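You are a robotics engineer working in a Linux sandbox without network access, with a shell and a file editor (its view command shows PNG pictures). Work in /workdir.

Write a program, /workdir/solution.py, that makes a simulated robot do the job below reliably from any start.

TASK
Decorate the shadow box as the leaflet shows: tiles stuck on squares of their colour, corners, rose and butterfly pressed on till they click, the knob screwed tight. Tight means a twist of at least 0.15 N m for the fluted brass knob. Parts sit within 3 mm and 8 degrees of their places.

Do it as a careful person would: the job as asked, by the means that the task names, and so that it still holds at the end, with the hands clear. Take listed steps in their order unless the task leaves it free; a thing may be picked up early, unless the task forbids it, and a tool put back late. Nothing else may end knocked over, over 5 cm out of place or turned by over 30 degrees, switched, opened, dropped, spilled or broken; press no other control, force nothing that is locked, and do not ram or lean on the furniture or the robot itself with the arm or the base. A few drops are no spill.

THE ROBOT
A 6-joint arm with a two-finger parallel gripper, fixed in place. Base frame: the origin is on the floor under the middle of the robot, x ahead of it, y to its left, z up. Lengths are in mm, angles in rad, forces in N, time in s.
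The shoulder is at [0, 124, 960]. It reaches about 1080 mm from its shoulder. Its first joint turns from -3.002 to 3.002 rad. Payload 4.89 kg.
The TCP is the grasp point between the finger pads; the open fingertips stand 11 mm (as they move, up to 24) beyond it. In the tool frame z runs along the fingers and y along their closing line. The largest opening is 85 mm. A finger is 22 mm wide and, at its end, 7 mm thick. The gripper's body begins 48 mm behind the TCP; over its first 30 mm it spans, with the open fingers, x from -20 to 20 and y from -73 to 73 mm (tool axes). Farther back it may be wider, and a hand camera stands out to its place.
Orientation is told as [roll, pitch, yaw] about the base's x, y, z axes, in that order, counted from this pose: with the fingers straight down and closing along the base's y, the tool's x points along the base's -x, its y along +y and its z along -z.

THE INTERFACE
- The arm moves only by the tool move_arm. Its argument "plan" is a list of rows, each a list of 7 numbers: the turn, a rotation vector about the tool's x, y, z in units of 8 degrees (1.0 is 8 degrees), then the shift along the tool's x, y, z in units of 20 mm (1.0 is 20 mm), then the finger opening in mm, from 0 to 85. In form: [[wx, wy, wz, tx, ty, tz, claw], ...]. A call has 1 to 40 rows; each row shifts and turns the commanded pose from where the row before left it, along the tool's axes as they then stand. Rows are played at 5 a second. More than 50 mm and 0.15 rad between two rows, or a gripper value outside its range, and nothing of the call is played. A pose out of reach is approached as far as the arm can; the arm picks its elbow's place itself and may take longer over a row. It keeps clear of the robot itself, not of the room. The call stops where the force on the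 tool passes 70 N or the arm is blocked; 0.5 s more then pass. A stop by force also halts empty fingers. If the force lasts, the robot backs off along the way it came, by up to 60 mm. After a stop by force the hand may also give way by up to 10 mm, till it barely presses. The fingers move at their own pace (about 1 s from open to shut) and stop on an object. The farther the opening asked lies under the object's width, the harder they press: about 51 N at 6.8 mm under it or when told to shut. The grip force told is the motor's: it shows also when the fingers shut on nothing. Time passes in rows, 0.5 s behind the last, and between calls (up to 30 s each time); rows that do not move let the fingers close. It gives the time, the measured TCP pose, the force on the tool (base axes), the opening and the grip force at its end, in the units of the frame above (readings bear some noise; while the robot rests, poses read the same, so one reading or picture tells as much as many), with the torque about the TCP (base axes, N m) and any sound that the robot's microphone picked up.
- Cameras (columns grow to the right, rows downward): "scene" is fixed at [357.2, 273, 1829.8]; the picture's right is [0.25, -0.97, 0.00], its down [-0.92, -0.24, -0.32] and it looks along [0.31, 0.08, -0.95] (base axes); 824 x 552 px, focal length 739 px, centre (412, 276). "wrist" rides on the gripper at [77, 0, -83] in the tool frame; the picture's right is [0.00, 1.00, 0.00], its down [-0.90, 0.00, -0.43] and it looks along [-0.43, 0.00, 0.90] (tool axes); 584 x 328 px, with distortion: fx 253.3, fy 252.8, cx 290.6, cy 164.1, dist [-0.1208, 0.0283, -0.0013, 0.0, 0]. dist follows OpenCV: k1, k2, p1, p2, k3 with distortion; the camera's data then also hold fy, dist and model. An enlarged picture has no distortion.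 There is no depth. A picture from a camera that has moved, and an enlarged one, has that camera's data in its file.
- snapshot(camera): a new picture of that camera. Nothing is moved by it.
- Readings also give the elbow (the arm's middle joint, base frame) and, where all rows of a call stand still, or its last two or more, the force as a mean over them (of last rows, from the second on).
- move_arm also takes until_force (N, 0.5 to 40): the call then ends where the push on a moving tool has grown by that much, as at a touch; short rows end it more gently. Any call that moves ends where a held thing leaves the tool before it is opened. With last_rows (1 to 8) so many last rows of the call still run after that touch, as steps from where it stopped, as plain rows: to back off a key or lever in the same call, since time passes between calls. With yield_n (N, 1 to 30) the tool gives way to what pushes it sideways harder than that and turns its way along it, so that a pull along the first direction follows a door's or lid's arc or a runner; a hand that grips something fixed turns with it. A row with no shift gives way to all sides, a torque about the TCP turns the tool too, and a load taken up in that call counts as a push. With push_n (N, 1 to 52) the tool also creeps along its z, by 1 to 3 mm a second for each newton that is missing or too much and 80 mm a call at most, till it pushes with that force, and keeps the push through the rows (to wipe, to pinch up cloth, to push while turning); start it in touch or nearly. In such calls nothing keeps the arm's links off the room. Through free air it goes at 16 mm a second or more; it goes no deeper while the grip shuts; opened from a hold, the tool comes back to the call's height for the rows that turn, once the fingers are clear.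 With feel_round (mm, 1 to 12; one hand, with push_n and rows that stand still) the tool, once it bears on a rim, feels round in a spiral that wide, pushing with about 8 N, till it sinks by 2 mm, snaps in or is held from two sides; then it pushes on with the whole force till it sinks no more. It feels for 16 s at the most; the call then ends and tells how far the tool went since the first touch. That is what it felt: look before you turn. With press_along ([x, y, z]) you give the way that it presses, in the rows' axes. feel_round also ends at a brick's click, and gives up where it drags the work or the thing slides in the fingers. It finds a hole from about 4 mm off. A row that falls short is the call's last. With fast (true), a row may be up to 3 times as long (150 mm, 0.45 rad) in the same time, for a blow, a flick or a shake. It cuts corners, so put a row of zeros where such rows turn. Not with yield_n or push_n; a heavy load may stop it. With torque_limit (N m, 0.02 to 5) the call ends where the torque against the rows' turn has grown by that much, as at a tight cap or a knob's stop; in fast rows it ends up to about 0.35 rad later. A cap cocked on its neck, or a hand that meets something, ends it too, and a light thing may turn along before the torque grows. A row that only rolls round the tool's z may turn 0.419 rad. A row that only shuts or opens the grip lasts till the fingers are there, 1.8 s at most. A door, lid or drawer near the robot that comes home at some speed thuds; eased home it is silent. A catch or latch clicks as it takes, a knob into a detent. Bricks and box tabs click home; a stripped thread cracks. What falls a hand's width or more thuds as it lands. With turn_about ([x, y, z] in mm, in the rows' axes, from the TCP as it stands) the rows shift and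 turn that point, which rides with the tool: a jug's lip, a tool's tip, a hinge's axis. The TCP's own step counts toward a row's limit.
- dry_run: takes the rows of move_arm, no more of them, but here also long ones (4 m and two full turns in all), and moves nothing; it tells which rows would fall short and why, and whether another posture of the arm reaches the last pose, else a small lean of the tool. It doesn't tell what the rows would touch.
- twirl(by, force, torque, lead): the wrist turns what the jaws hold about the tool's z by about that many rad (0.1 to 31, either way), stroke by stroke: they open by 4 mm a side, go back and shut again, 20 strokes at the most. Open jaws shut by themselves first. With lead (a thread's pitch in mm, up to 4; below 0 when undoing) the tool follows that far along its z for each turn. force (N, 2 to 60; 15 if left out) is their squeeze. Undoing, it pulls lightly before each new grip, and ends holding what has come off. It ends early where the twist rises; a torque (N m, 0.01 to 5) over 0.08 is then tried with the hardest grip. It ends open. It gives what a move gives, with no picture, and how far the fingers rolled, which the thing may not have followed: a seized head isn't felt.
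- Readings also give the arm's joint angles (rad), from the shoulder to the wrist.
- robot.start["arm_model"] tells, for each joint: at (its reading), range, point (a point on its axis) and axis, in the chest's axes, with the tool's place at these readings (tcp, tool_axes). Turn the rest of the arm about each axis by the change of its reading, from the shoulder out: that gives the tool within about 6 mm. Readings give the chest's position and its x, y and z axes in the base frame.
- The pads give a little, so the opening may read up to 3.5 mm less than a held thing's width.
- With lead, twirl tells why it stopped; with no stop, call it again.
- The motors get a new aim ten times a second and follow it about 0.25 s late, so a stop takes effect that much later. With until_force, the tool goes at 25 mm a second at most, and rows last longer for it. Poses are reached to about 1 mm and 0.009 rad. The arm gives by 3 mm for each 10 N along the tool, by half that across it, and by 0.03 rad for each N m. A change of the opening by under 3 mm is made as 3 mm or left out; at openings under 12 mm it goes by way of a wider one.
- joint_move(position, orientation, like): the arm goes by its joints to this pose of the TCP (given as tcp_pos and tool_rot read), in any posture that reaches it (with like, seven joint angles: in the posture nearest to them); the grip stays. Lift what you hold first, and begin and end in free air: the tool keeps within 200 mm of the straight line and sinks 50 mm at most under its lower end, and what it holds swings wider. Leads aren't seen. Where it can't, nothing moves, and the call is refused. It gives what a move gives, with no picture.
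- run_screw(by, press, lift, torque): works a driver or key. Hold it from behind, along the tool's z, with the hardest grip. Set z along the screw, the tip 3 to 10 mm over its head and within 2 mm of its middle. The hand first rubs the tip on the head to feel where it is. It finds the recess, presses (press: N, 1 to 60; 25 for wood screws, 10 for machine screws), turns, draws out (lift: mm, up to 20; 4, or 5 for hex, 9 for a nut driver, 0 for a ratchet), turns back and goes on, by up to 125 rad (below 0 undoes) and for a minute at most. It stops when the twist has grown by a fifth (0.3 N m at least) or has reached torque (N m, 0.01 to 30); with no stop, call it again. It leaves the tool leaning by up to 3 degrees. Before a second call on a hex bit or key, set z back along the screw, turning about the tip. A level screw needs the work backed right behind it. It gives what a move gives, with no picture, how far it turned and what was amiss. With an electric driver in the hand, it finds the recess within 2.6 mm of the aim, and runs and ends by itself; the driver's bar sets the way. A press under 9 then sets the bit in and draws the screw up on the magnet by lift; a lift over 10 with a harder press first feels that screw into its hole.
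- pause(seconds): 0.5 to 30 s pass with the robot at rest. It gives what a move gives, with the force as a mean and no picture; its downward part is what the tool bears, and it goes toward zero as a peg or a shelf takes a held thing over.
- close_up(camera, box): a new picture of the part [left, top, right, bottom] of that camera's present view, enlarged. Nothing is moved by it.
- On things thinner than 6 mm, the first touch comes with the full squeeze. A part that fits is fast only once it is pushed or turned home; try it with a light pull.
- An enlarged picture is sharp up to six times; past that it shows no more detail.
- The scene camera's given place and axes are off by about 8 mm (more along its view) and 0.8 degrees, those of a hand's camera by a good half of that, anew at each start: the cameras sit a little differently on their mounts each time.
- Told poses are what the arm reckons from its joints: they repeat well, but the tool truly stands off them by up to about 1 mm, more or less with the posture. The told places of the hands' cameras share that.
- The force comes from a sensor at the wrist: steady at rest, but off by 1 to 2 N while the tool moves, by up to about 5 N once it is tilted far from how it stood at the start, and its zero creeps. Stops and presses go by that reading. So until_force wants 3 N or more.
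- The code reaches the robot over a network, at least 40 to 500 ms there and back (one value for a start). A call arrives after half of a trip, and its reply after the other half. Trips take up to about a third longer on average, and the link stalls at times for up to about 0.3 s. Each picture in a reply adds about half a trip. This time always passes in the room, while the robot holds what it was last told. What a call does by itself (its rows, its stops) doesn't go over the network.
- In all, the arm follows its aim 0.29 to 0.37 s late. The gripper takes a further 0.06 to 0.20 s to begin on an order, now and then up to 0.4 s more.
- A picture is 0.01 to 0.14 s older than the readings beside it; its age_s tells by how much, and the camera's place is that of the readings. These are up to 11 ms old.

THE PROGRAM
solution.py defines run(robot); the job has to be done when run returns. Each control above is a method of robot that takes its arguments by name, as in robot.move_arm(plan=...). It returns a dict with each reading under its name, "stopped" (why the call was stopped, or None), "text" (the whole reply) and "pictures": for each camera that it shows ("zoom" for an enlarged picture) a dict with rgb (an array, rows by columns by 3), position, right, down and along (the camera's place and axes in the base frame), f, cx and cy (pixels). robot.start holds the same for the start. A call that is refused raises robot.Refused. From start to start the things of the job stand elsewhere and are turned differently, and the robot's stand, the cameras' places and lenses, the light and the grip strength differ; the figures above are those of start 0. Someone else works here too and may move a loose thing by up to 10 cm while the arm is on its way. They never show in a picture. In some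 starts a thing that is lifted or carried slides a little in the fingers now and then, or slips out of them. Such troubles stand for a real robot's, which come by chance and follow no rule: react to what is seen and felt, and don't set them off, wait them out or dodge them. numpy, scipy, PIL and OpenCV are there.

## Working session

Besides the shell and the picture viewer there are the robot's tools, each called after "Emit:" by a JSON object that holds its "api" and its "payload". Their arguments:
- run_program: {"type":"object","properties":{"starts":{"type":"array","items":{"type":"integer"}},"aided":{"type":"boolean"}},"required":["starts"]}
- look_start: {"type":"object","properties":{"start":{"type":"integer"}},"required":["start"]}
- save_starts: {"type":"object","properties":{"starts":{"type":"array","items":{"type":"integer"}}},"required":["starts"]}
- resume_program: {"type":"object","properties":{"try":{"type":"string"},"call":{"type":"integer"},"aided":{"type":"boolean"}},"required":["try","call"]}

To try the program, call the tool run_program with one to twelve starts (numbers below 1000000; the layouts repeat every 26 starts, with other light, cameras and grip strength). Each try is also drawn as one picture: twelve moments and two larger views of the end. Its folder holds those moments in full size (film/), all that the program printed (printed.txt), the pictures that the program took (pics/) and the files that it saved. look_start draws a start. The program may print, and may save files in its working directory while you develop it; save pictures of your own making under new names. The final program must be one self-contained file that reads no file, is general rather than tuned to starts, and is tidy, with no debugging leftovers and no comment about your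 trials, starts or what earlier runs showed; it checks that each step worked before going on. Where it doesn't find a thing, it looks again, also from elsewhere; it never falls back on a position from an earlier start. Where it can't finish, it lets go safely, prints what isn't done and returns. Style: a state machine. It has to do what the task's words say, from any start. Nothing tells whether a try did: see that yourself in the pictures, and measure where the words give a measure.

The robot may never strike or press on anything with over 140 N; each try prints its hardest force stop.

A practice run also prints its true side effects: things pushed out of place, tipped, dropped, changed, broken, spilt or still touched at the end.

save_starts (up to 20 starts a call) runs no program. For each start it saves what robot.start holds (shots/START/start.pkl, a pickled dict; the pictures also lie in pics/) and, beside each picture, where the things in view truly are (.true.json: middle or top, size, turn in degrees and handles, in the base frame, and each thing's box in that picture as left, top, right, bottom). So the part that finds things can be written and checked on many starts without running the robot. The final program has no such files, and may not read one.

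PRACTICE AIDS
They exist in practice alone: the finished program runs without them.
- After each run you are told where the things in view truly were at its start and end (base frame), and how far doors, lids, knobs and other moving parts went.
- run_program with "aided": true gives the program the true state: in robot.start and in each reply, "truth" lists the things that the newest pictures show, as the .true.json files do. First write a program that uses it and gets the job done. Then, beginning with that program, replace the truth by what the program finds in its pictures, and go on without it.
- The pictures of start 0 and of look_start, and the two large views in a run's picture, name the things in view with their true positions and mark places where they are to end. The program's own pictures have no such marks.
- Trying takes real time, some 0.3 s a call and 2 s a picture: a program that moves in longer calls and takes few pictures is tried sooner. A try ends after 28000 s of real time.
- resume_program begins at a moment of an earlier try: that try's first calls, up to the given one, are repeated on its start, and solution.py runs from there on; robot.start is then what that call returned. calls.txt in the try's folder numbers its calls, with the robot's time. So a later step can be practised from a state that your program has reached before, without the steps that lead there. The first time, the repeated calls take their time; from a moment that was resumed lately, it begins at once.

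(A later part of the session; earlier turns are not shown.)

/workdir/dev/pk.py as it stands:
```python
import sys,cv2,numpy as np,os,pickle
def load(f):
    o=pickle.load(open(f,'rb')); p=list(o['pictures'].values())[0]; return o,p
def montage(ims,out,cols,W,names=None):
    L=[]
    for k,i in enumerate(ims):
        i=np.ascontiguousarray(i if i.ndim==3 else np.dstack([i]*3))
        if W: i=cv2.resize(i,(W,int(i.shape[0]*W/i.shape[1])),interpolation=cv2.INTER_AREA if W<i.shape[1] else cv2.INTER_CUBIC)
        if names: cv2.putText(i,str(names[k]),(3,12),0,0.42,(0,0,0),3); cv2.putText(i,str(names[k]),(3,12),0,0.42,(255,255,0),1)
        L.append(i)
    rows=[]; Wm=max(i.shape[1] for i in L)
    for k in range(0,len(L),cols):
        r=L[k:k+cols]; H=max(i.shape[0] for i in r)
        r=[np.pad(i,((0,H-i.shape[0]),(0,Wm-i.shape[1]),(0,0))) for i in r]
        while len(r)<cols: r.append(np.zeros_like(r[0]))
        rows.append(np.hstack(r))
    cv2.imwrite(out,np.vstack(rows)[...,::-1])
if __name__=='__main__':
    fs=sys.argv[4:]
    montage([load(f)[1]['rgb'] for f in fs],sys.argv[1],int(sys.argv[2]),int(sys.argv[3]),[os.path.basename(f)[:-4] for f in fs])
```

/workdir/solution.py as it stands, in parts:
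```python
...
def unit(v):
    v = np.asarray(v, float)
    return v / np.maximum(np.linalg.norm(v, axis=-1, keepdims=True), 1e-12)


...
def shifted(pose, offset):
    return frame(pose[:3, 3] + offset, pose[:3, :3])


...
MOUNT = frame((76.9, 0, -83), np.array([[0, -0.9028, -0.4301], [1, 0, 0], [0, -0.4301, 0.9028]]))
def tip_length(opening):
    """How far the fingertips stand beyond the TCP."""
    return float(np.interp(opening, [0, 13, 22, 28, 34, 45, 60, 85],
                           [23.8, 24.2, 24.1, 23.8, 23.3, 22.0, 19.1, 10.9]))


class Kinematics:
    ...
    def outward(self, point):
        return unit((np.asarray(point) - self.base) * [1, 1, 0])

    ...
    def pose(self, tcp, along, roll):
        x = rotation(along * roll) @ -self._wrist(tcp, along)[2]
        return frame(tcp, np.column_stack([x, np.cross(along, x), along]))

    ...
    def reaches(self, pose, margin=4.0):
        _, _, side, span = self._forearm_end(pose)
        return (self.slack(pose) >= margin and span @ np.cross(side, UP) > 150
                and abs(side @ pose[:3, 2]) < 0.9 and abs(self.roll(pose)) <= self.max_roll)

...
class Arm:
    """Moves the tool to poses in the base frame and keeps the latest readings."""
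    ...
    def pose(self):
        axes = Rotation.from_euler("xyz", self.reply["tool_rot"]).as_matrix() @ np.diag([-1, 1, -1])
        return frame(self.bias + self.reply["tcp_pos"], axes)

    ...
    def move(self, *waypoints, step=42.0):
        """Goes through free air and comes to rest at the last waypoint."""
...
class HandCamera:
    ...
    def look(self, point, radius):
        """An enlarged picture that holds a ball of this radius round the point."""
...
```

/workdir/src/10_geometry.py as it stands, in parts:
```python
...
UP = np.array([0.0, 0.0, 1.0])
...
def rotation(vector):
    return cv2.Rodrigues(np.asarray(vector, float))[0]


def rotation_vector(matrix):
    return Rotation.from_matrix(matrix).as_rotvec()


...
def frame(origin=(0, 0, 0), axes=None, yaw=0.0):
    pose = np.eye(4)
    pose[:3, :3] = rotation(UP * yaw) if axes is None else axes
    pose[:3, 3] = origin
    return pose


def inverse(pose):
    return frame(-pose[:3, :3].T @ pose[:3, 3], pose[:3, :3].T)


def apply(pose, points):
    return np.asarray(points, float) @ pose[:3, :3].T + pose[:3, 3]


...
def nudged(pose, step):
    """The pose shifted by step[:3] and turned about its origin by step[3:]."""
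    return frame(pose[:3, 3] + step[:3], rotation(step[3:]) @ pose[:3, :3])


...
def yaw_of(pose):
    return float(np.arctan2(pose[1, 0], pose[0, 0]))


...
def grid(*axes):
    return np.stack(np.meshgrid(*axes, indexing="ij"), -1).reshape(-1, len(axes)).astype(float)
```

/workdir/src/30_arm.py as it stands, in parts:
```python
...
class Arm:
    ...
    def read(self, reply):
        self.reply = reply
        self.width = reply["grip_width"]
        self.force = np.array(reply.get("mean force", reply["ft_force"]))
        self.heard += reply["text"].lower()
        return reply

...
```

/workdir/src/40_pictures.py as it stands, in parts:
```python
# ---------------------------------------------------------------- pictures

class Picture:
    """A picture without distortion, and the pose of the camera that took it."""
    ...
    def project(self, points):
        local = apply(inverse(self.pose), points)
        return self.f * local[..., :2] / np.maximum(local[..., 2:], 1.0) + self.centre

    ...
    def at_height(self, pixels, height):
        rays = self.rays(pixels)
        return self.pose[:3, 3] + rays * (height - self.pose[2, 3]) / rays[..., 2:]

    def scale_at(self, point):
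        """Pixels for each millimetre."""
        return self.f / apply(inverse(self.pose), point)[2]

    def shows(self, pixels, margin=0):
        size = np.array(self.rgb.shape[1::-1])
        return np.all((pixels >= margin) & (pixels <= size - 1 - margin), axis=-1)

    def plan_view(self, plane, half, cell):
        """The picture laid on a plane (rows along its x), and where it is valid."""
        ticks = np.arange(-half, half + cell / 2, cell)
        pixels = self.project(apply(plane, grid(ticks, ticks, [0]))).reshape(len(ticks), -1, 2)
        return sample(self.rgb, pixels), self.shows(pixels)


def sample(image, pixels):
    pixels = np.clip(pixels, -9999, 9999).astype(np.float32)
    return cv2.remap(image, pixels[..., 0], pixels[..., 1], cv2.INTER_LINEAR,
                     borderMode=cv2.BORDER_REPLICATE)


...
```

View /workdir/tmp/a.png

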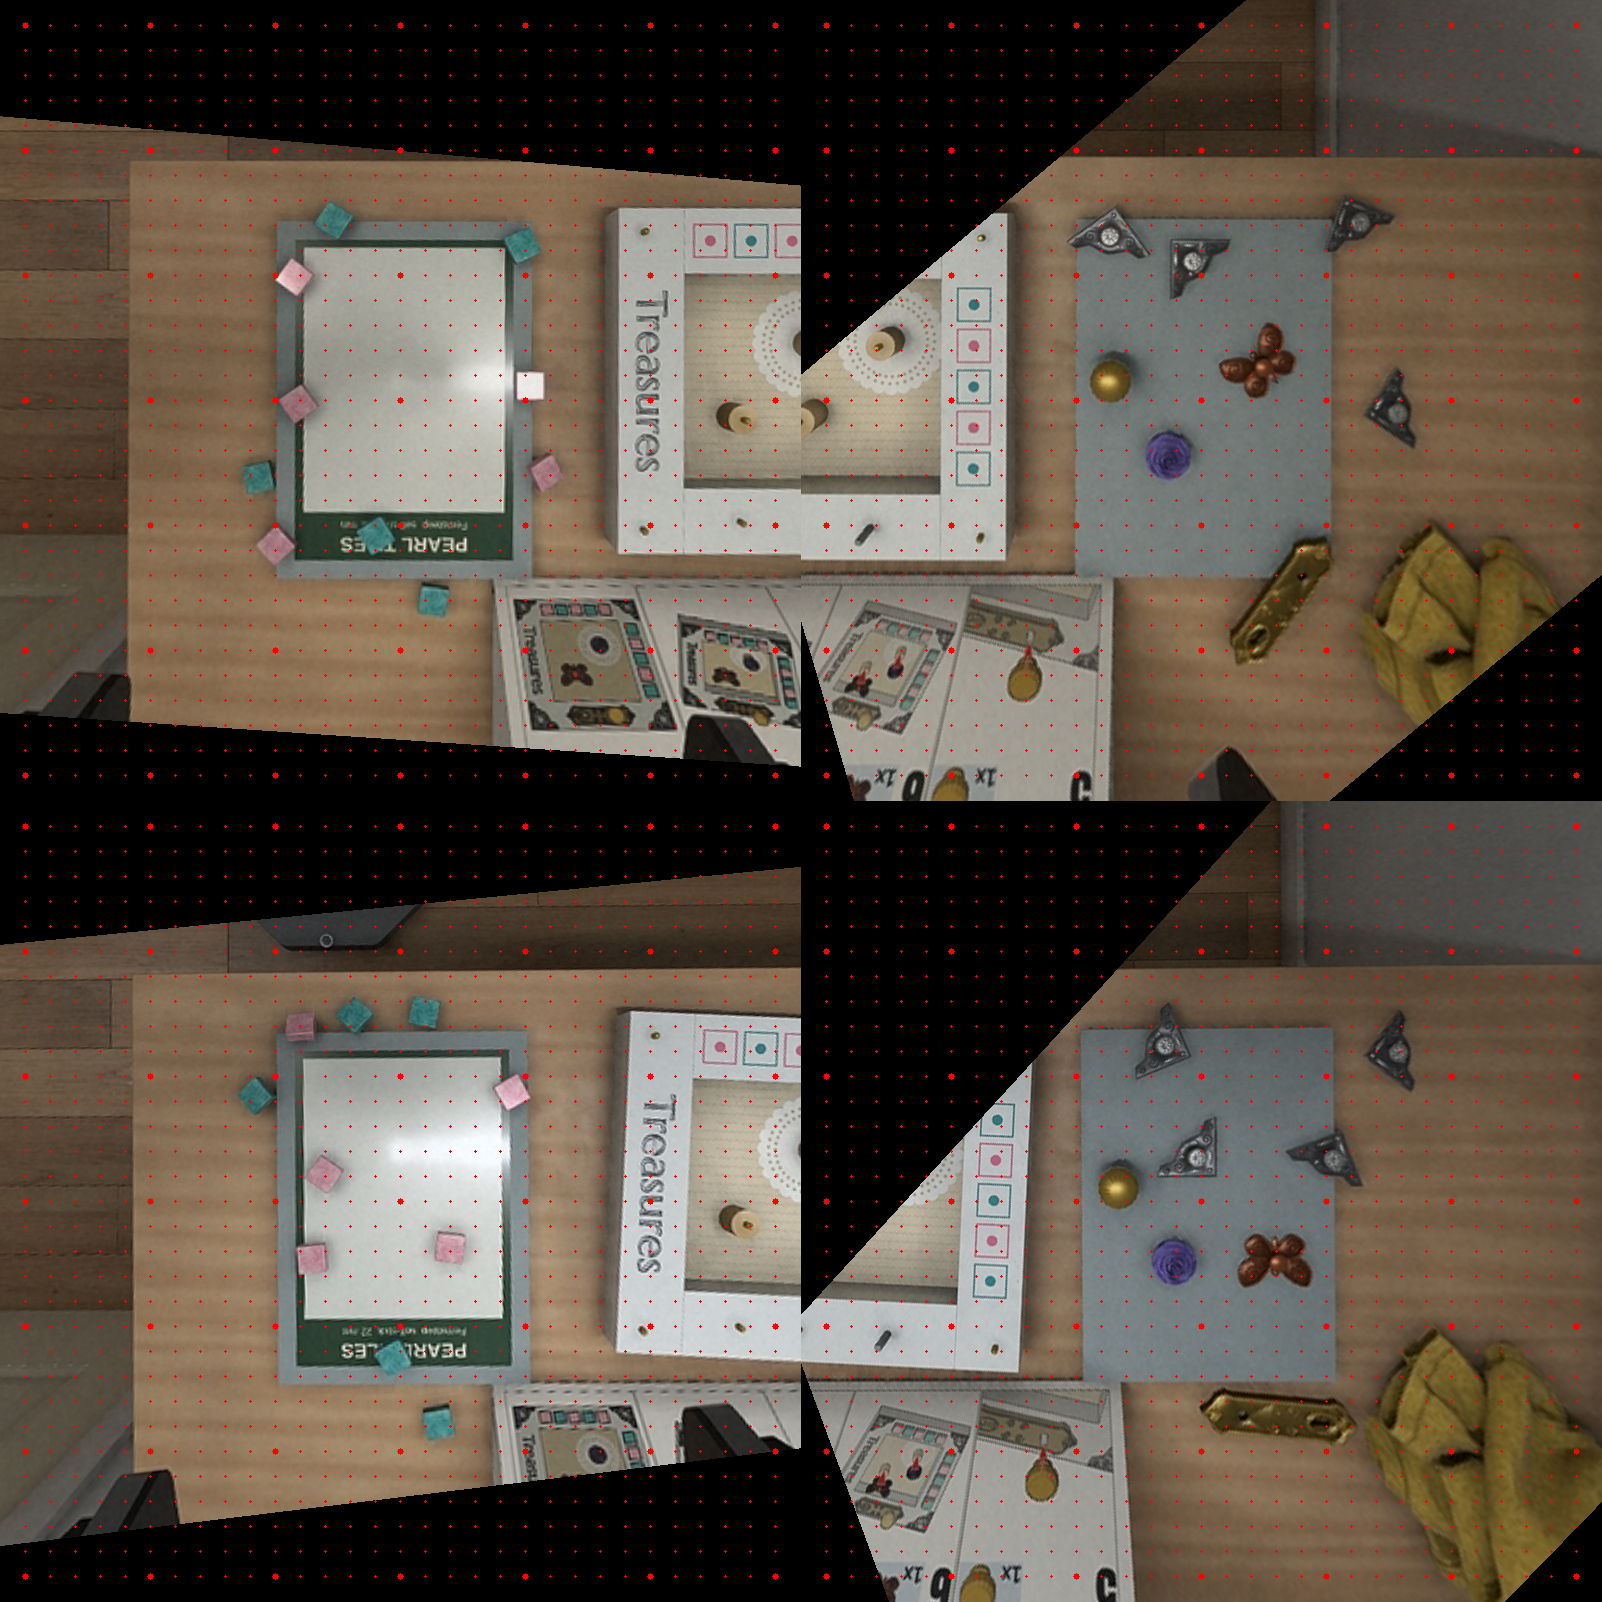

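```bash
cd /workdir; python3 - <<'EOF'
s=open('src/40_pictures.py').read()
old=s[s.index('    def plan_view('):s.index('def sample(')]
new='''    def plan_view(self, image, plane, half, cell):
        """An image of this picture laid on a plane (rows along its x); zero outside the picture."""
        ticks = np.arange(-round(half / cell), round(half / cell) + 1) * cell
        pixels = self.project(apply(plane, grid(ticks, ticks, [0]))).reshape(len(ticks), -1, 2)
        smooth = blur(image, 0.4 * cell * abs(self.scale_at(plane[:3, 3])))
        return sample(smooth, pixels) * self.shows(pixels)


def blur(image, sigma):
    return cv2.GaussianBlur(image, (0, 0), float(np.clip(sigma, 0.3, 30)))


'''
open('src/40_pictures.py','w').write(s.replace(old,new))
EOF
cat > src/50_finding.py <<'EOF'
# ---------------------------------------------------------------- finding things

def ramp(value, zero, one):
    return np.clip((value - zero) / (one - zero), 0, 1)


def chroma(rgb, sigma=0.8):
    """How much redder and how much bluer than green each pixel is, as logarithms."""
    logs = np.log(blur(rgb, sigma) + 3)
    return logs[..., 0] - logs[..., 1], logs[..., 2] - logs[..., 1]


def colour_score(picture, colour):
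    """For each pixel, from 0 to 1, how much it looks like this material."""
    red, blue = chroma(picture.rgb)
    if colour == "teal":
        return ramp(-red, 0.12, 0.26) * ramp(blue - 0.3 * red, -0.05, 0.03)
    if colour == "pink":
        return ramp(red, 0.06, 0.16) * ramp(blue + 0.45 * red, -0.04, 0.06) * ramp(red - blue, -0.05, 0.05)
    if colour == "purple":
        return ramp(blue - np.maximum(red, 0), 0.08, 0.26)
    if colour == "copper":
        return ramp(red + 0.5 * blue, 0.14, 0.26) * ramp(-blue, 0.05, 0.2)
    if colour == "brass":
        return ramp(-blue - 1.9 * red, 0.0, 0.2) * ramp(-blue, 0.28, 0.48) * ramp(red, -0.02, 0.06)
    if colour == "wood":
        return ramp(red, 0.06, 0.18) * ramp(-blue, 0.08, 0.22)
    if colour == "white":
        return ramp(picture.rgb[..., 2] / np.percentile(picture.rgb[..., 2], 99), 0.6, 0.85)
    raise ValueError(colour)


def match(plan, plane, cell, outlines, rim, yaws, count=1, apart=20.0):
    """Places where a plan view is high inside the outlines and low just round them, best first."""
    reach = int((max(np.linalg.norm(o, axis=1).max() for o in outlines) + rim) / cell) + 2
    best = np.full(plan.shape, -np.inf, np.float32)
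    best_yaw = np.zeros(plan.shape, np.float32)
    for yaw in yaws:
        inside = np.zeros((2 * reach + 1,) * 2, np.uint8)
        turned = [(o @ rotation(UP * yaw)[:2, :2].T / cell + reach)[:, ::-1] for o in outlines]
        cv2.fillPoly(inside, [np.int32(np.round(o * 16)) for o in turned], 1, shift=4)
        around = (inside == 0) & (ndimage.distance_transform_edt(inside == 0) <= rim / cell)
        kernel = np.float32(inside / inside.sum() - around / around.sum())
        value = cv2.filter2D(np.float32(plan), -1, kernel, borderType=cv2.BORDER_CONSTANT)
        best_yaw[value > best] = yaw
        best = np.maximum(best, value)
    found = []
    for _ in range(count):
        row, column = np.unravel_index(np.argmax(best), best.shape)
        place = np.r_[(np.array([row, column]) - plan.shape[0] // 2) * cell, 0]
        found.append((float(best[row, column]), plane @ frame(place, yaw=best_yaw[row, column])))
        cv2.circle(best, (int(column), int(row)), int(apart / cell), -1.0, -1)
    return found


def find_frame(picture, plane, half, yaws):
    """The box's white square frame, near a plane at the height of its top."""
    plan = picture.plan_view(colour_score(picture, "white"), plane, half, 4.0)
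    return match(plan, plane, 4.0, [rectangle(BOX_HALF), rectangle(BOX_OPENING)], 14, yaws)[0]


def find_dots(picture, centre):
    """The dots in the box's printed squares: their numbers, pixels and colours."""
    cell, half = 0.5, 260
    plane = frame(centre)
    red = picture.plan_view(chroma(picture.rgb)[0], plane, half, cell)
    light = picture.plan_view(picture.rgb[..., :2].mean(2), plane, half, cell)
    blob = np.log((blur(light, 5 / cell) + 5) / (blur(light, 2 / cell) + 5))
    peaks = np.argwhere((blob == cv2.dilate(blob, np.ones((25, 25)))) & (blob > 0.1) & (abs(red) > 0.2))
    peaks = peaks[np.all((peaks > 20) & (peaks < len(light) - 20), axis=1)]
    peaks = peaks[np.argsort(-(blob * abs(red))[tuple(peaks.T)])[:60]]
    spots, pattern = peaks @ [cell, 1j * cell], SQUARES @ [1, 1j]
    best = (0, [], [])
    for i, j in np.argwhere(abs(abs(spots[:, None] - spots) / 60 - 1) < 0.25):
        for first in (0, 2, 5, 7):
            similarity = (spots[j] - spots[i]) / (pattern[first + 2] - pattern[first])
            misses = abs((spots[i] + (pattern - pattern[first]) * similarity)[:, None] - spots)
            hits = np.flatnonzero(misses.min(1) < 3.5)
            best = max(best, (len(hits) - misses.min(1)[hits].mean() / 4, hits, misses.argmin(1)[hits]),
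                       key=lambda option: option[0])
    if len(best[1]) < 8:
        return []
    dots = []
    offsets = grid(np.arange(-9, 9.1, 0.3), np.arange(-9, 9.1, 0.3), [0])
    radius = np.linalg.norm(offsets, axis=1)
    for number, peak in zip(best[1], peaks[best[2]]):
        point = centre + np.r_[peak * cell - half, 0]
        for _ in range(3):
            patch = sample(picture.rgb, picture.project(point + offsets)[None])[0, :, :2].mean(1)
            paper, ink = np.median(patch[(radius > 6.5) & (radius < 9)]), np.median(patch[radius < 2])
            weight = ramp((paper - patch) / max(paper - ink, 1), 0.2, 0.8) * (radius < 6.5) + 1e-9
            point = point + weight @ offsets / weight.sum()
        if patch[(radius > 6.5) & (radius < 8)].min() > (paper + ink) / 2:
            dots.append((number, picture.project(point), "pink" if red[tuple(peak)] > 0 else "teal"))
    return dots


def calibrate(views, height):
    """The hand camera's true seat and the box's pose, from pictures of the dots."""
    squares = np.c_[SQUARES, np.zeros(len(SQUARES))]
    seen = [(picture, squares[[d[0] for d in dots]], np.array([d[1] for d in dots]))
            for picture, dots in views]
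    picture, model, pixels = seen[0]
    spots, pattern = picture.at_height(pixels, height)[:, :2] @ [1, 1j], model[:, :2] @ [1, 1j]
    similarity, middle = np.polyfit(pattern, spots, 1)

    def misses(x):
        box = frame(x[6:9], yaw=x[9])
        parts = [x[:3] / 6 * 0.3, x[3:6] / 0.01 * 0.3]
        for picture, model, pixels in seen:
            picture.pose = picture.told @ nudged(np.eye(4), x[:6])
            parts.append((picture.project(apply(box, model)) - pixels).ravel())
        return np.concatenate(parts)

    guess = np.r_[np.zeros(6), middle.real, middle.imag, height, np.angle(similarity)]
    x = least_squares(misses, guess, x_scale="jac").x
    return nudged(np.eye(4), x[:6]), frame(x[6:9], yaw=x[9]), float(np.sqrt(np.mean(misses(x)[6:] ** 2)))


EOF
cat > src/20_kit.py <<'EOF'
# ---------------------------------------------------------------- the kit

def rectangle(half_x, half_y=None):
    return np.array([[1, 1], [-1, 1], [-1, -1], [1, -1]]) * [half_x, half_y or half_x]


def circle(radius, count=36):
    angles = np.arange(count) * 2 * np.pi / count
    return radius * np.c_[np.cos(angles), np.sin(angles)]


BOX_HALF, BOX_OPENING, BOX_HEIGHT = 127.0, 79.0, 36.0
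SQUARES = np.array([(-103, y) for y in range(-60, 61, 30)] + [(x, -103) for x in range(-60, 61, 30)], float)


EOF
cat > dev/lib.py <<'EOF'
import glob,sys,pickle,time,json
sys.path.insert(0,'/workdir/dev')
from pk import montage,load
for _f in sorted(glob.glob('/workdir/src/*.py')): exec(compile(open(_f).read(),_f,'exec'))
np.set_printoptions(precision=2,suppress=True,linewidth=170)
EOF
cat > dev/t1.py <<'EOF'
from lib import *
S=[(f,pickle.load(open(f,'rb')),json.load(open(f.replace('start.pkl','pics/000_scene.true.json')))['things']) for f in sorted(glob.glob('shots/*/start.pkl'))]
for r in sorted(glob.glob('runs/008_*')):
    d=pickle.load(open(r+'/data.pkl','rb')); S.append((r,d['start'],d['start']['truth']))
t=time.time(); out=[]
for f,s,tr in S:
    b=[t for t in tr if 'gessoed' in t['name']][0]
    p=Picture(s['pictures']['scene']); plane=frame([500,0,766])
    plan = p.plan_view(colour_score(p, "white"), plane, 900, 4.0)
    m=match(plan, plane, 4.0, [rectangle(BOX_HALF), rectangle(BOX_OPENING)], 14, np.radians(np.arange(0,90,5)),2,100)
    out.append([m[0][0],m[1][0],np.linalg.norm(m[0][1][:2,3]-b['centre'][:2])])
print(np.array(out).T,(time.time()-t)/len(S))
for r in sorted(glob.glob('runs/008_*')):
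    d=pickle.load(open(r+'/data.pkl','rb')); b=[t for t in d['start']['truth'] if 'gessoed' in t['name']][0]
    c=np.array([*b['centre'][:2],766.]); t=time.time()
    V=[(p,find_dots(p,c)) for p in [Picture(d['pics'][f'cal{i}']) for i in range(6)]]
    n=[len(v[1]) for v in V]; V=[v for v in V if v[1]]
    C,B,e=calibrate(V,766)
    print(r[-3:],n,'%.2f'%e,C[:3,3],np.degrees(rotation_vector(C[:3,:3])),B[:3,3]-c,'%.2f'%(np.degrees(yaw_of(B))-b['yaw']),''.join(x[2][0] for x in V[0][1]),'%.1fs'%(time.time()-t))
EOF
python3 dev/t1.py
```

```text
[[ 0.64  0.68  0.79  0.72  0.63  0.67  0.73  0.76  0.64  0.71  0.61  0.8   0.65  0.73  0.56  0.69  0.75  0.71  0.66  0.61  0.68  0.79  0.77  0.61  0.74  0.77  0.78
   0.7   0.78  0.78  0.7   0.64  0.71]
 [ 0.31  0.25  0.27  0.27  0.26  0.24  0.26  0.29  0.27  0.24  0.24  0.3   0.25  0.25  0.22  0.24  0.31  0.27  0.24  0.27  0.27  0.28  0.26  0.29  0.32  0.3   0.26
   0.28  0.29  0.31  0.26  0.26  0.26]
 [24.04 27.86  7.07 18.03 29.07 22.02 22.02 14.32  2.83 25.02 16.76 30.81 31.83  4.47 26.48  3.61 18.03  2.   10.63 25.32 26.91  6.32  6.4  22.02 16.76 21.84  6.32
   5.39 16.28  6.08 14.32 21.1  18.44]] 0.1755247043840813
 ** On entry to DLASCL parameter number  4 had an illegal value
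 ** On entry to DLASCL parameter number  4 had an illegal value
 ** On entry to ZLASCL parameter number  4 had an illegal value
 ** On entry to DLASCL parameter number  5 had an illegal value
 ** On entry to ZLASCL parameter number  4 had an illegal value
numpy/lib/_polynomial_impl.py:674: RuntimeWarning: divide by zero encountered in divide
  lhs /= scale
numpy/lib/_polynomial_impl.py:674: RuntimeWarning: invalid value encountered in divide
  lhs /= scale
Traceback (most recent call last):
  File "/workdir/dev/t1.py", line 18, in <module>
    C,B,e=calibrate(V,766)
          ~~~~~~~~~^^^^^^^
  File "/workdir/src/50_finding.py", line 105, in calibrate
    similarity, middle = np.polyfit(pattern, spots, 1)
                         ~~~~~~~~~~^^^^^^^^^^^^^^^^^^^
numpy.linalg.LinAlgError: SVD did not converge in Linear Least Squares
```

```bash
cd /workdir; python3 - <<'EOF'
s=open('src/50_finding.py').read()
s=s.replace("similarity, middle = np.polyfit(pattern, spots, 1)","similarity, middle = np.linalg.lstsq(np.c_[pattern, np.ones(len(model))], spots, rcond=None)[0]")
s=s.replace('''def find_dots(''','''def find_boards(picture, plane, half, cell, yaws, sides=(-1, 1)):
    """The boards on the wooden top; plane lies midway between them, its x away from the robot."""
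    plan = picture.plan_view(-colour_score(picture, "wood"), plane, half, cell)
    outlines = [rectangle(*BOARD_HALF) + (0, side * BOARD_APART) for side in sides]
    return match(plan, plane, cell, outlines, 10, yaws)[0]


def find_dots(''')
open('src/50_finding.py','w').write(s)
s=open('src/20_kit.py').read()
s=s.replace("SQUARES =","BOARD_HALF, BOARD_APART, BOARD_HEIGHT = (140.0, 100.0), 280.0, 8.0\nSQUARES =")
open('src/20_kit.py','w').write(s)
s=open('dev/t1.py').read()
s=s.replace("out.append([m[0][0],m[1][0],np.linalg.norm(m[0][1][:2,3]-b['centre'][:2])])","""c=m[0][1][:3,3]; sc,D=find_boards(p,frame(c-UP*28,yaw=np.arctan2(c[1],c[0]-60)),560,4.0,np.radians(np.arange(-80,80,2)))
    out.append([sc,np.degrees(yaw_of(D)),*apply(inverse(D),c)[:2]])""")
open('dev/t1.py','w').write(s)
EOF
python3 dev/t1.py
```

```text
[[  0.6    0.49   0.47   0.68   0.59   0.6    0.7    0.76   0.42   0.67   0.57   0.52   0.55   0.73   0.47   0.5    0.55   0.65   0.42   0.44   0.6    0.59   0.39
    0.48   0.7    0.56   0.66   0.62   0.65   0.64   0.55   0.54   0.7 ]
 [  1.57  -0.39  -1.34   1.28  -1.42   0.1   -0.9   -0.09  -0.25 -45.16  -0.43  -0.83   1.94   0.6   -1.21  -0.02   3.69   0.18   0.36   1.97 -43.44   1.14   0.63
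  -44.76  44.9   -0.77   1.1  -45.71  -0.17   0.57   0.59   0.06  -0.41]
 [-26.92 -27.42 -31.24 -33.89 -19.31 -30.12 -28.48 -16.06 -27.05 -21.09 -28.07 -19.6  -22.29 -29.45 -20.37 -25.7   -1.07 -16.36 -11.89 -12.3    0.    -8.93 -16.39
  -41.7  -35.   -25.87 -27.37 -11.93 -16.39 -31.22 -30.58 -16.06 -19.65]
 [ -8.68  16.97  -0.11   1.78   5.22  13.44 -10.82  17.84  10.01   4.41   3.45 -20.39  18.74  -7.78  -0.96 -13.7   17.86  12.19 -10.71  -2.97   0.    -0.54   4.39
   18.46 -29.24   7.14   9.93  -1.25   4.39  -1.2   12.38  17.84   8.83]] 0.8176529190757058
105 [10, 10, 10, 10, 10, 10] 0.10 [ 2.34 -4.27 -6.71] [-0.42 -0.14  0.24] [-0.52 -0.31 -0.26] 0.36 tptptptptp 1.8s
108 [10, 10, 10, 10, 10, 10] 0.16 [-6.47  1.09 -2.14] [-0.56  0.12  0.39] [ 1.11 -0.83  0.01] 0.03 tptptptptp 1.7s
110 [9, 9, 10, 10, 9, 10] 0.12 [-4.48 -0.48  9.6 ] [ 0.17  0.15 -0.21] [-0.48 -0.57 -0.44] 0.06 tptptptpt 1.5s
115 [10, 9, 10, 10, 10, 10] 0.21 [ 5.08 -0.64 -5.54] [-0.   -0.06 -0.42] [ 0.16 -0.63 -0.1 ] 0.38 tptptptptp 1.7s
117 [10, 9, 9, 10, 10, 10] 0.09 [-0.01 -1.27 -4.17] [-0.35  0.22 -0.01] [ 0.91  1.13 -1.1 ] -0.02 tptptptptp 1.8s
119 [9, 9, 10, 10, 9, 10] 0.10 [-1.12  0.88 -1.31] [-0.45  0.06 -0.01] [-0.03 -0.83 -0.5 ] -0.19 tptptptpt 1.7s
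128 [9, 9, 10, 10, 10, 10] 0.17 [ 4.74 -0.38  0.62] [ 0.52 -0.62  0.15] [-1.6   1.09  0.52] 0.10 tptptptpt 1.8s
```

```bash
cd /workdir; cat > src/70_terrain.py <<'EOF'
# ---------------------------------------------------------------- keeping clear

def ball(radius):
    directions = grid(*[(-1, 0, 1)] * 3)
    return radius * unit(directions[directions.any(1)])


def hand_points(opening):
    """Points round the gripper and its camera, and how much room each is to have beneath it."""
    tip, inner = tip_length(opening), opening / 2
    tips = grid(np.linspace(-11.5, 11.5, 7), [inner, inner + 4, inner + 8.5], [tip])
    finger = np.vstack([grid([-13, 0, 13], [inner, inner + 15], [tip - 15]),
                        grid([-16, 0, 16], [inner + 10, inner + 28], [tip - 36])])
    body = np.vstack([grid([-22, 22], [0, 30, 55 + opening / 4], [-45]),
                      grid([-40, 0, 40], [0, 40, 72], [-80]),
                      ball(28) + (82, 0, -93), ball(28) + (-52, 0, -120)])
    points = np.vstack([tips, finger, body])
    room = np.repeat([0.8, 2.0, 5.0], [len(tips), len(finger), len(body)])
    return np.vstack([points, points * [1, -1, 1]]), np.r_[room, room]


class Terrain:
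    """A map, in 1 mm cells, of how high things stand on the table."""

    CORNER = np.array([-320, -720])

    def __init__(self, desk):
        self.desk = desk
        self.cells = np.full((800, 1440), desk[2, 3], np.float32)

    def index(self, points):
        return np.int32(np.round(apply(inverse(self.desk), points)[..., :2] - self.CORNER))

    def add(self, pose, outlines, height, grow=0):
        """Raises the ground within outlines (given in the pose's xy plane) to a height."""
        polygons = [self.index(apply(pose, np.c_[o, np.zeros(len(o))]))[:, ::-1] for o in outlines]
        low = np.maximum(np.vstack(polygons).min(0) - grow - 1, 0)
        high = np.maximum(np.vstack(polygons).max(0) + grow + 2, 0)
        window = self.cells[low[1]:high[1], low[0]:high[0]]
        if window.size:
            mask = np.zeros(window.shape, np.uint8)
            polygons = [np.int32(p - low) for p in polygons]
            cv2.fillPoly(mask, polygons, 1)
            cv2.polylines(mask, polygons, True, 1, 2 * grow + 1)
            window[(mask > 0) & (window < height)] = height

    def height(self, points):
        index = np.clip(self.index(points), 0, np.array(self.cells.shape) - 1)
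        return self.cells[index[..., 0], index[..., 1]]

    def room(self, points):
        return points[..., 2] - self.height(points)


EOF
cat > dev/collect.py <<'EOF'
import pickle
def pack(p): return dict(position=p.told[:3,3],right=p.told[:3,0],down=p.told[:3,1],along=p.told[:3,2],f=p.f,cx=p.centre[0],cy=p.centre[1],rgb=np.uint8(np.round(p.rgb)))
def run(robot):
    arm=Arm(robot); cam=HandCamera(robot,arm); K=arm.kinematics
    sc=Picture(robot.start['pictures']['scene'])
    c=find_frame(sc,frame([500,0,766]),900,np.radians(np.arange(0,90,5)))[1][:3,3]
    D=find_boards(sc,frame(c-UP*28,yaw=np.arctan2(c[1],c[0]-60)),560,4.0,np.radians(np.arange(-80,80,2)))[1]
    pics={}
    def view(name,P,dist,roll,lean,radius,off=(0,0),sides=(0,)):
        for extra in np.arange(0,0.9,0.05):
            o=K.outward(P); along=unit(-UP+o*np.tan(lean[0]+extra)+np.cross(UP,o)*np.tan(lean[1]))
            T=K.pose(P+UP*200,along,roll if extra<0.16 or dist>400 else 2.75)
            T=shifted(T,P-apply(T@MOUNT@cam.correction,unit([off[0],off[1],1])*dist))
            Ts=[shifted(T,T[:3,1]*s) for s in sides]
            if all(K.reaches(t) for t in Ts): break
        out=[]
        for i,t in enumerate(Ts):
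            arm.move(t); p=cam.look(P,radius); pics[f'{name}_{i}']=dict(pack(p),aim=P); out.append(p)
        return out
    V=[]
    for i,(roll,lean,d,off) in enumerate([(0,(0,0),300,(0.35,-0.2)),(0,(0.4,0),290,(-0.3,-0.2)),(-1.5,(0,0.3),290,(0,-0.2)),(0,(-0.3,0),330,(0,-0.2)),(1.5,(0,-0.3),290,(0,-0.2)),(2.7,(0.2,0),290,(0,-0.2))]):
        p=view(f'cal{i}',c,d,roll,lean,145,off)[0]; d=find_dots(p,c)
        if d: V.append((p,d))
    cam.correction,B,e=calibrate(V,766)
    view('right',apply(D,[0,-280,0]),480,0,(0.2,0),200,(0,-0.2))
    L=view('left',apply(D,[0,320,0]),480,0,(0.2,0),200,(0,-0.2))[0]
    T=robot.start['truth']; todo=[]
    for col,r,h in (('purple',15,8),('copper',20,2),('brass',15,18)):
        pl=shifted(D@frame([-20,320,0]),UP*h); plan=L.plan_view(colour_score(L,col),pl,170,1.5); plan[-12:]=0
        todo.append((col,match(plan,pl,1.5,[circle(r)],6,[0])[0][1][:3,3],42))
    todo+=[(f'corner{i}',np.array(t['centre']),45) for i,t in enumerate(T) if 'corner' in t['name']]
    todo+=[('trim',np.array(t['centre']),72) for i,t in enumerate(T) if 'trim' in t['name']]
    tl=sorted([t for t in T if 'pearl' in t['name']],key=lambda t:-t['tilt']-t['centre'][0]*0.01)
    todo+=[(t['name'][:4]+str(T.index(t)),np.array(t['centre']),30) for t in tl[:4]]
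    for n,P,r in todo: view(n,P,240 if r<70 else 290,0,(0,0),r,(0,-0.03 if r<70 else -0.1),(-60,60))
    pickle.dump(dict(pics=pics,start=robot.start,C=cam.correction,B=B,D=D),open('data.pkl','wb'))
EOF
cat src/*.py dev/collect.py > solution.py
```

```text
(no output)
```

Emit:
{"api": "run_program", "payload": {"starts": [52,54,65,73,63,61], "aided": true}}

```text
start 52: the program ran to its end; ended at 94 s after 64 calls; force stops 0; side effects: none; picture: runs/009_start52/film.png
truly, at the start (base frame, mm): gessoed shadow box middle [673.0, 339.0, 758.0], turned -92.0 degrees; teal pearl tile middle [536.0, 57.0, 734.0], turned -75.0 degrees; pink pearl tile middle [779.0, 154.0, 743.0], turned 111.0 degrees; teal pearl tile middle [611.0, 66.0, 743.0], turned 127.0 degrees; pink pearl tile middle [810.0, -17.0, 743.0], turned -69.0 degrees; teal pearl tile middle [790.0, 66.0, 743.0], turned -69.0 degrees; pink pearl tile middle [614.0, 10.0, 743.0], turned 95.0 degrees; teal pearl tile middle [679.0, 167.0, 743.0], turned 75.0 degrees; pink pearl tile middle [788.0, 110.0, 743.0], turned 36.0 degrees; teal pearl tile middle [674.0, 81.0, 743.0], turned 56.0 degrees; pink pearl tile middle [768.0, -45.0, 738.0], turned 151.0 degrees; filigree corner middle [615.0, 559.0, 744.0], turned -60.0 degrees; filigree corner middle [606.0, 664.0, 744.0], turned 151.0 degrees; filigree corner middle [741.0, 772.0, 736.0], turned -137.0 degrees; filigree corner middle [559.0, 753.0, 737.0], turned 26.0 degrees; brass keyhole trim middle [795.0, 630.0, 742.0], turned -90.0 degrees
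truly, at the end (base frame, mm): gessoed shadow box middle [673.0, 339.0, 758.0], turned -92.0 degrees; teal pearl tile middle [536.0, 57.0, 734.0], turned -75.0 degrees; pink pearl tile middle [779.0, 154.0, 743.0], turned 111.0 degrees; teal pearl tile middle [611.0, 66.0, 743.0], turned 127.0 degrees; pink pearl tile middle [810.0, -17.0, 743.0], turned -69.0 degrees; teal pearl tile middle [790.0, 66.0, 743.0], turned -69.0 degrees; pink pearl tile middle [614.0, 10.0, 743.0], turned 95.0 degrees; teal pearl tile middle [679.0, 167.0, 743.0], turned 75.0 degrees; pink pearl tile middle [788.0, 110.0, 743.0], turned 36.0 degrees; teal pearl tile middle [674.0, 81.0, 743.0], turned 56.0 degrees; pink pearl tile middle [768.0, -45.0, 738.0], turned 151.0 degrees; filigree corner middle [615.0, 559.0, 744.0], turned -60.0 degrees; filigree corner middle [606.0, 664.0, 744.0], turned 151.0 degrees; filigree corner middle [741.0, 772.0, 736.0], turned -137.0 degrees; filigree corner middle [559.0, 753.0, 737.0], turned 26.0 degrees; brass keyhole trim middle [795.0, 630.0, 742.0], turned -90.0 degrees

start 54: the program ran to its end; ended at 82 s after 64 calls; force stops 0; side effects: none; picture: runs/009_start54/film.png
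truly, at the start (base frame, mm): gessoed shadow box middle [563.0, 370.0, 758.0], turned -87.0 degrees; teal pearl tile middle [638.0, 115.0, 743.0], turned -120.0 degrees; pink pearl tile middle [679.0, 162.0, 743.0], turned 87.0 degrees; teal pearl tile middle [750.0, 77.0, 734.0], turned -108.0 degrees; pink pearl tile middle [699.0, 101.0, 743.0], turned -107.0 degrees; teal pearl tile middle [466.0, -11.0, 743.0], turned -14.0 degrees; pink pearl tile middle [691.0, -4.0, 743.0], turned -69.0 degrees; teal pearl tile middle [557.0, 183.0, 739.0], turned 154.0 degrees; pink pearl tile middle [444.0, 150.0, 740.0], turned 0.0 degrees; teal pearl tile middle [599.0, -28.0, 743.0], turned -134.0 degrees; pink pearl tile middle [701.0, 59.0, 743.0], turned 164.0 degrees; filigree corner middle [630.0, 782.0, 736.0], turned 45.0 degrees; filigree corner middle [562.0, 696.0, 744.0], turned 96.0 degrees; filigree corner middle [428.0, 562.0, 740.0], turned 173.0 degrees; filigree corner middle [500.0, 609.0, 744.0], turned -168.0 degrees; brass keyhole trim middle [757.0, 664.0, 739.0], turned 144.0 degrees
truly, at the end (base frame, mm): gessoed shadow box middle [563.0, 370.0, 758.0], turned -87.0 degrees; teal pearl tile middle [638.0, 115.0, 743.0], turned -120.0 degrees; pink pearl tile middle [679.0, 162.0, 743.0], turned 87.0 degrees; teal pearl tile middle [750.0, 77.0, 734.0], turned -108.0 degrees; pink pearl tile middle [699.0, 101.0, 743.0], turned -107.0 degrees; teal pearl tile middle [466.0, -11.0, 743.0], turned -14.0 degrees; pink pearl tile middle [691.0, -4.0, 743.0], turned -69.0 degrees; teal pearl tile middle [557.0, 183.0, 739.0], turned 154.0 degrees; pink pearl tile middle [444.0, 150.0, 740.0], turned 0.0 degrees; teal pearl tile middle [599.0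, -28.0, 743.0], turned -134.0 degrees; pink pearl tile middle [701.0, 59.0, 743.0], turned 164.0 degrees; filigree corner middle [630.0, 782.0, 736.0], turned 45.0 degrees; filigree corner middle [562.0, 696.0, 744.0], turned 96.0 degrees; filigree corner middle [428.0, 562.0, 740.0], turned 173.0 degrees; filigree corner middle [500.0, 609.0, 744.0], turned -168.0 degrees; brass keyhole trim middle [757.0, 664.0, 739.0], turned 144.0 degrees

start 65: the program ran to its end; ended at 92 s after 64 calls; force stops 0; side effects: none; picture: runs/009_start65/film.png
truly, at the start (base frame, mm): gessoed shadow box middle [657.0, -82.0, 758.0], turned -2.0 degrees; teal pearl tile middle [720.0, -288.0, 743.0], turned -116.0 degrees; pink pearl tile middle [661.0, -323.0, 743.0], turned 152.0 degrees; teal pearl tile middle [822.0, -485.0, 740.0], turned -61.0 degrees; pink pearl tile middle [599.0, -444.0, 743.0], turned 5.0 degrees; teal pearl tile middle [808.0, -397.0, 743.0], turned 59.0 degrees; pink pearl tile middle [836.0, -353.0, 740.0], turned -71.0 degrees; teal pearl tile middle [792.0, -312.0, 743.0], turned -154.0 degrees; pink pearl tile middle [538.0, -413.0, 738.0], turned 170.0 degrees; teal pearl tile middle [716.0, -403.0, 743.0], turned 53.0 degrees; pink pearl tile middle [604.0, -383.0, 743.0], turned -30.0 degrees; filigree corner middle [552.0, 271.0, 746.0], turned -2.0 degrees; filigree corner middle [728.0, 324.0, 736.0], turned 96.0 degrees; filigree corner middle [627.0, 245.0, 744.0], turned 161.0 degrees; filigree corner middle [542.0, 146.0, 742.0], turned 26.0 degrees; brass keyhole trim middle [758.0, 130.0, 742.0], turned 40.0 degrees
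truly, at the end (base frame, mm): gessoed shadow box middle [657.0, -82.0, 758.0], turned -2.0 degrees; teal pearl tile middle [720.0, -288.0, 743.0], turned -116.0 degrees; pink pearl tile middle [661.0, -323.0, 743.0], turned 152.0 degrees; teal pearl tile middle [822.0, -485.0, 740.0], turned -61.0 degrees; pink pearl tile middle [599.0, -444.0, 743.0], turned 5.0 degrees; teal pearl tile middle [808.0, -397.0, 743.0], turned 59.0 degrees; pink pearl tile middle [836.0, -353.0, 740.0], turned -71.0 degrees; teal pearl tile middle [792.0, -312.0, 743.0], turned -154.0 degrees; pink pearl tile middle [538.0, -413.0, 738.0], turned 170.0 degrees; teal pearl tile middle [716.0, -403.0, 743.0], turned 53.0 degrees; pink pearl tile middle [604.0, -383.0, 743.0], turned -30.0 degrees; filigree corner middle [552.0, 271.0, 746.0], turned -2.0 degrees; filigree corner middle [728.0, 324.0, 736.0], turned 96.0 degrees; filigree corner middle [627.0, 245.0, 744.0], turned 161.0 degrees; filigree corner middle [542.0, 146.0, 742.0], turned 26.0 degrees; brass keyhole trim middle [758.0, 130.0, 742.0], turned 40.0 degrees

start 73: the program ran to its end; ended at 98 s after 64 calls; force stops 0; side effects: none; picture: runs/009_start73/film.png
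truly, at the start (base frame, mm): gessoed shadow box middle [619.0, 154.0, 758.0], turned -85.0 degrees; teal pearl tile middle [491.0, -198.0, 739.0], turned 170.0 degrees; pink pearl tile middle [611.0, -50.0, 743.0], turned -80.0 degrees; teal pearl tile middle [556.0, -199.0, 743.0], turned -68.0 degrees; pink pearl tile middle [735.0, -108.0, 743.0], turned -98.0 degrees; teal pearl tile middle [788.0, -167.0, 740.0], turned -59.0 degrees; pink pearl tile middle [746.0, -228.0, 743.0], turned 39.0 degrees; teal pearl tile middle [492.0, -85.0, 740.0], turned -56.0 degrees; pink pearl tile middle [680.0, -22.0, 739.0], turned -92.0 degrees; teal pearl tile middle [625.0, -238.0, 740.0], turned 139.0 degrees; pink pearl tile middle [549.0, -249.0, 734.0], turned -16.0 degrees; filigree corner middle [480.0, 447.0, 740.0], turned 106.0 degrees; filigree corner middle [582.0, 578.0, 736.0], turned 145.0 degrees; filigree corner middle [675.0, 528.0, 745.0], turned -138.0 degrees; filigree corner middle [589.0, 416.0, 744.0], turned -57.0 degrees; brass keyhole trim middle [847.0, 479.0, 734.0], turned 14.0 degrees
truly, at the end (base frame, mm): gessoed shadow box middle [619.0, 154.0, 758.0], turned -85.0 degrees; teal pearl tile middle [491.0, -198.0, 739.0], turned 170.0 degrees; pink pearl tile middle [611.0, -50.0, 743.0], turned -80.0 degrees; teal pearl tile middle [556.0, -199.0, 743.0], turned -68.0 degrees; pink pearl tile middle [735.0, -108.0, 743.0], turned -98.0 degrees; teal pearl tile middle [788.0, -167.0, 740.0], turned -59.0 degrees; pink pearl tile middle [746.0, -228.0, 743.0], turned 39.0 degrees; teal pearl tile middle [492.0, -85.0, 740.0], turned -56.0 degrees; pink pearl tile middle [680.0, -22.0, 739.0], turned -92.0 degrees; teal pearl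 tile middle [625.0, -238.0, 740.0], turned 139.0 degrees; pink pearl tile middle [549.0, -249.0, 734.0], turned -16.0 degrees; filigree corner middle [480.0, 447.0, 740.0], turned 106.0 degrees; filigree corner middle [582.0, 578.0, 736.0], turned 145.0 degrees; filigree corner middle [675.0, 528.0, 745.0], turned -138.0 degrees; filigree corner middle [589.0, 416.0, 744.0], turned -57.0 degrees; brass keyhole trim middle [847.0, 479.0, 734.0], turned 14.0 degrees

start 63: the program ran to its end; ended at 122 s after 64 calls; force stops 0; side effects: none; picture: runs/009_start63/film.png
truly, at the start (base frame, mm): gessoed shadow box middle [558.0, 451.0, 758.0], turned -95.0 degrees; teal pearl tile middle [607.0, 275.0, 740.0], turned -63.0 degrees; pink pearl tile middle [562.0, 212.0, 743.0], turned 119.0 degrees; teal pearl tile middle [591.0, 123.0, 743.0], turned 147.0 degrees; pink pearl tile middle [687.0, 83.0, 743.0], turned -129.0 degrees; teal pearl tile middle [490.0, 102.0, 743.0], turned 169.0 degrees; pink pearl tile middle [745.0, 128.0, 739.0], turned -65.0 degrees; teal pearl tile middle [686.0, 224.0, 743.0], turned 170.0 degrees; pink pearl tile middle [509.0, 276.0, 740.0], turned -51.0 degrees; teal pearl tile middle [531.0, 53.0, 734.0], turned -175.0 degrees; pink pearl tile middle [508.0, 156.0, 743.0], turned -40.0 degrees; filigree corner middle [447.0, 861.0, 736.0], turned -115.0 degrees; filigree corner middle [436.0, 763.0, 742.0], turned -172.0 degrees; filigree corner middle [554.0, 876.0, 736.0], turned 180.0 degrees; filigree corner middle [433.0, 688.0, 740.0], turned 108.0 degrees; brass keyhole trim middle [717.0, 780.0, 742.0], turned -97.0 degrees
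truly, at the end (base frame, mm): gessoed shadow box middle [558.0, 451.0, 758.0], turned -95.0 degrees; teal pearl tile middle [607.0, 275.0, 740.0], turned -63.0 degrees; pink pearl tile middle [562.0, 212.0, 743.0], turned 119.0 degrees; teal pearl tile middle [591.0, 123.0, 743.0], turned 147.0 degrees; pink pearl tile middle [687.0, 83.0, 743.0], turned -129.0 degrees; teal pearl tile middle [490.0, 102.0, 743.0], turned 169.0 degrees; pink pearl tile middle [745.0, 128.0, 739.0], turned -65.0 degrees; teal pearl tile middle [686.0, 224.0, 743.0], turned 170.0 degrees; pink pearl tile middle [509.0, 276.0, 740.0], turned -51.0 degrees; teal pearl tile middle [531.0, 53.0, 734.0], turned -175.0 degrees; pink pearl tile middle [508.0, 156.0, 743.0], turned -40.0 degrees; tile board middle [594.0, 170.0, 734.0], turned -89.0 degrees; shadow box leaflet middle [827.0, 453.0, 863.0], turned -89.0 degrees

start 61: the program ran to its end; ended at 101 s after 64 calls; force stops 0; side effects: none; picture: runs/009_start61/film.png
truly, at the start (base frame, mm): gessoed shadow box middle [510.0, 459.0, 758.0], turned -86.0 degrees; teal pearl tile middle [584.0, 254.0, 743.0], turned 15.0 degrees; pink pearl tile middle [502.0, 249.0, 743.0], turned -174.0 degrees; teal pearl tile middle [706.0, 161.0, 734.0], turned 76.0 degrees; pink pearl tile middle [531.0, 153.0, 743.0], turned 47.0 degrees; teal pearl tile middle [578.0, 82.0, 743.0], turned 44.0 degrees; pink pearl tile middle [447.0, 207.0, 743.0], turned -171.0 degrees; teal pearl tile middle [401.0, 242.0, 742.0], turned -1.0 degrees; pink pearl tile middle [410.0, 111.0, 743.0], turned -56.0 degrees; teal pearl tile middle [606.0, 171.0, 743.0], turned 75.0 degrees; pink pearl tile middle [650.0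, 88.0, 743.0], turned -114.0 degrees; filigree corner middle [595.0, 681.0, 744.0], turned -55.0 degrees; filigree corner middle [439.0, 727.0, 744.0], turned 0.0 degrees; filigree corner middle [430.0, 869.0, 736.0], turned 152.0 degrees; filigree corner middle [510.0, 731.0, 744.0], turned -171.0 degrees; brass keyhole trim middle [723.0, 753.0, 739.0], turned 3.0 degrees
truly, at the end (base frame, mm): gessoed shadow box middle [510.0, 459.0, 758.0], turned -86.0 degrees; teal pearl tile middle [584.0, 254.0, 743.0], turned 15.0 degrees; pink pearl tile middle [502.0, 249.0, 743.0], turned -174.0 degrees; teal pearl tile middle [706.0, 161.0, 734.0], turned 76.0 degrees; pink pearl tile middle [531.0, 153.0, 743.0], turned 47.0 degrees; teal pearl tile middle [578.0, 82.0, 743.0], turned 44.0 degrees; pink pearl tile middle [447.0, 207.0, 743.0], turned -171.0 degrees; teal pearl tile middle [401.0, 242.0, 742.0], turned -1.0 degrees; pink pearl tile middle [410.0, 111.0, 743.0], turned -56.0 degrees; teal pearl tile middle [606.0, 171.0, 743.0], turned 75.0 degrees; pink pearl tile middle [650.0, 88.0, 743.0], turned -114.0 degrees; filigree corner middle [595.0, 681.0, 744.0], turned -55.0 degrees; filigree corner middle [439.0, 727.0, 744.0], turned 0.0 degrees; filigree corner middle [430.0, 869.0, 736.0], turned 152.0 degrees; filigree corner middle [510.0, 731.0, 744.0], turned -171.0 degrees; brass keyhole trim middle [723.0, 753.0, 739.0], turned 3.0 degrees
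```

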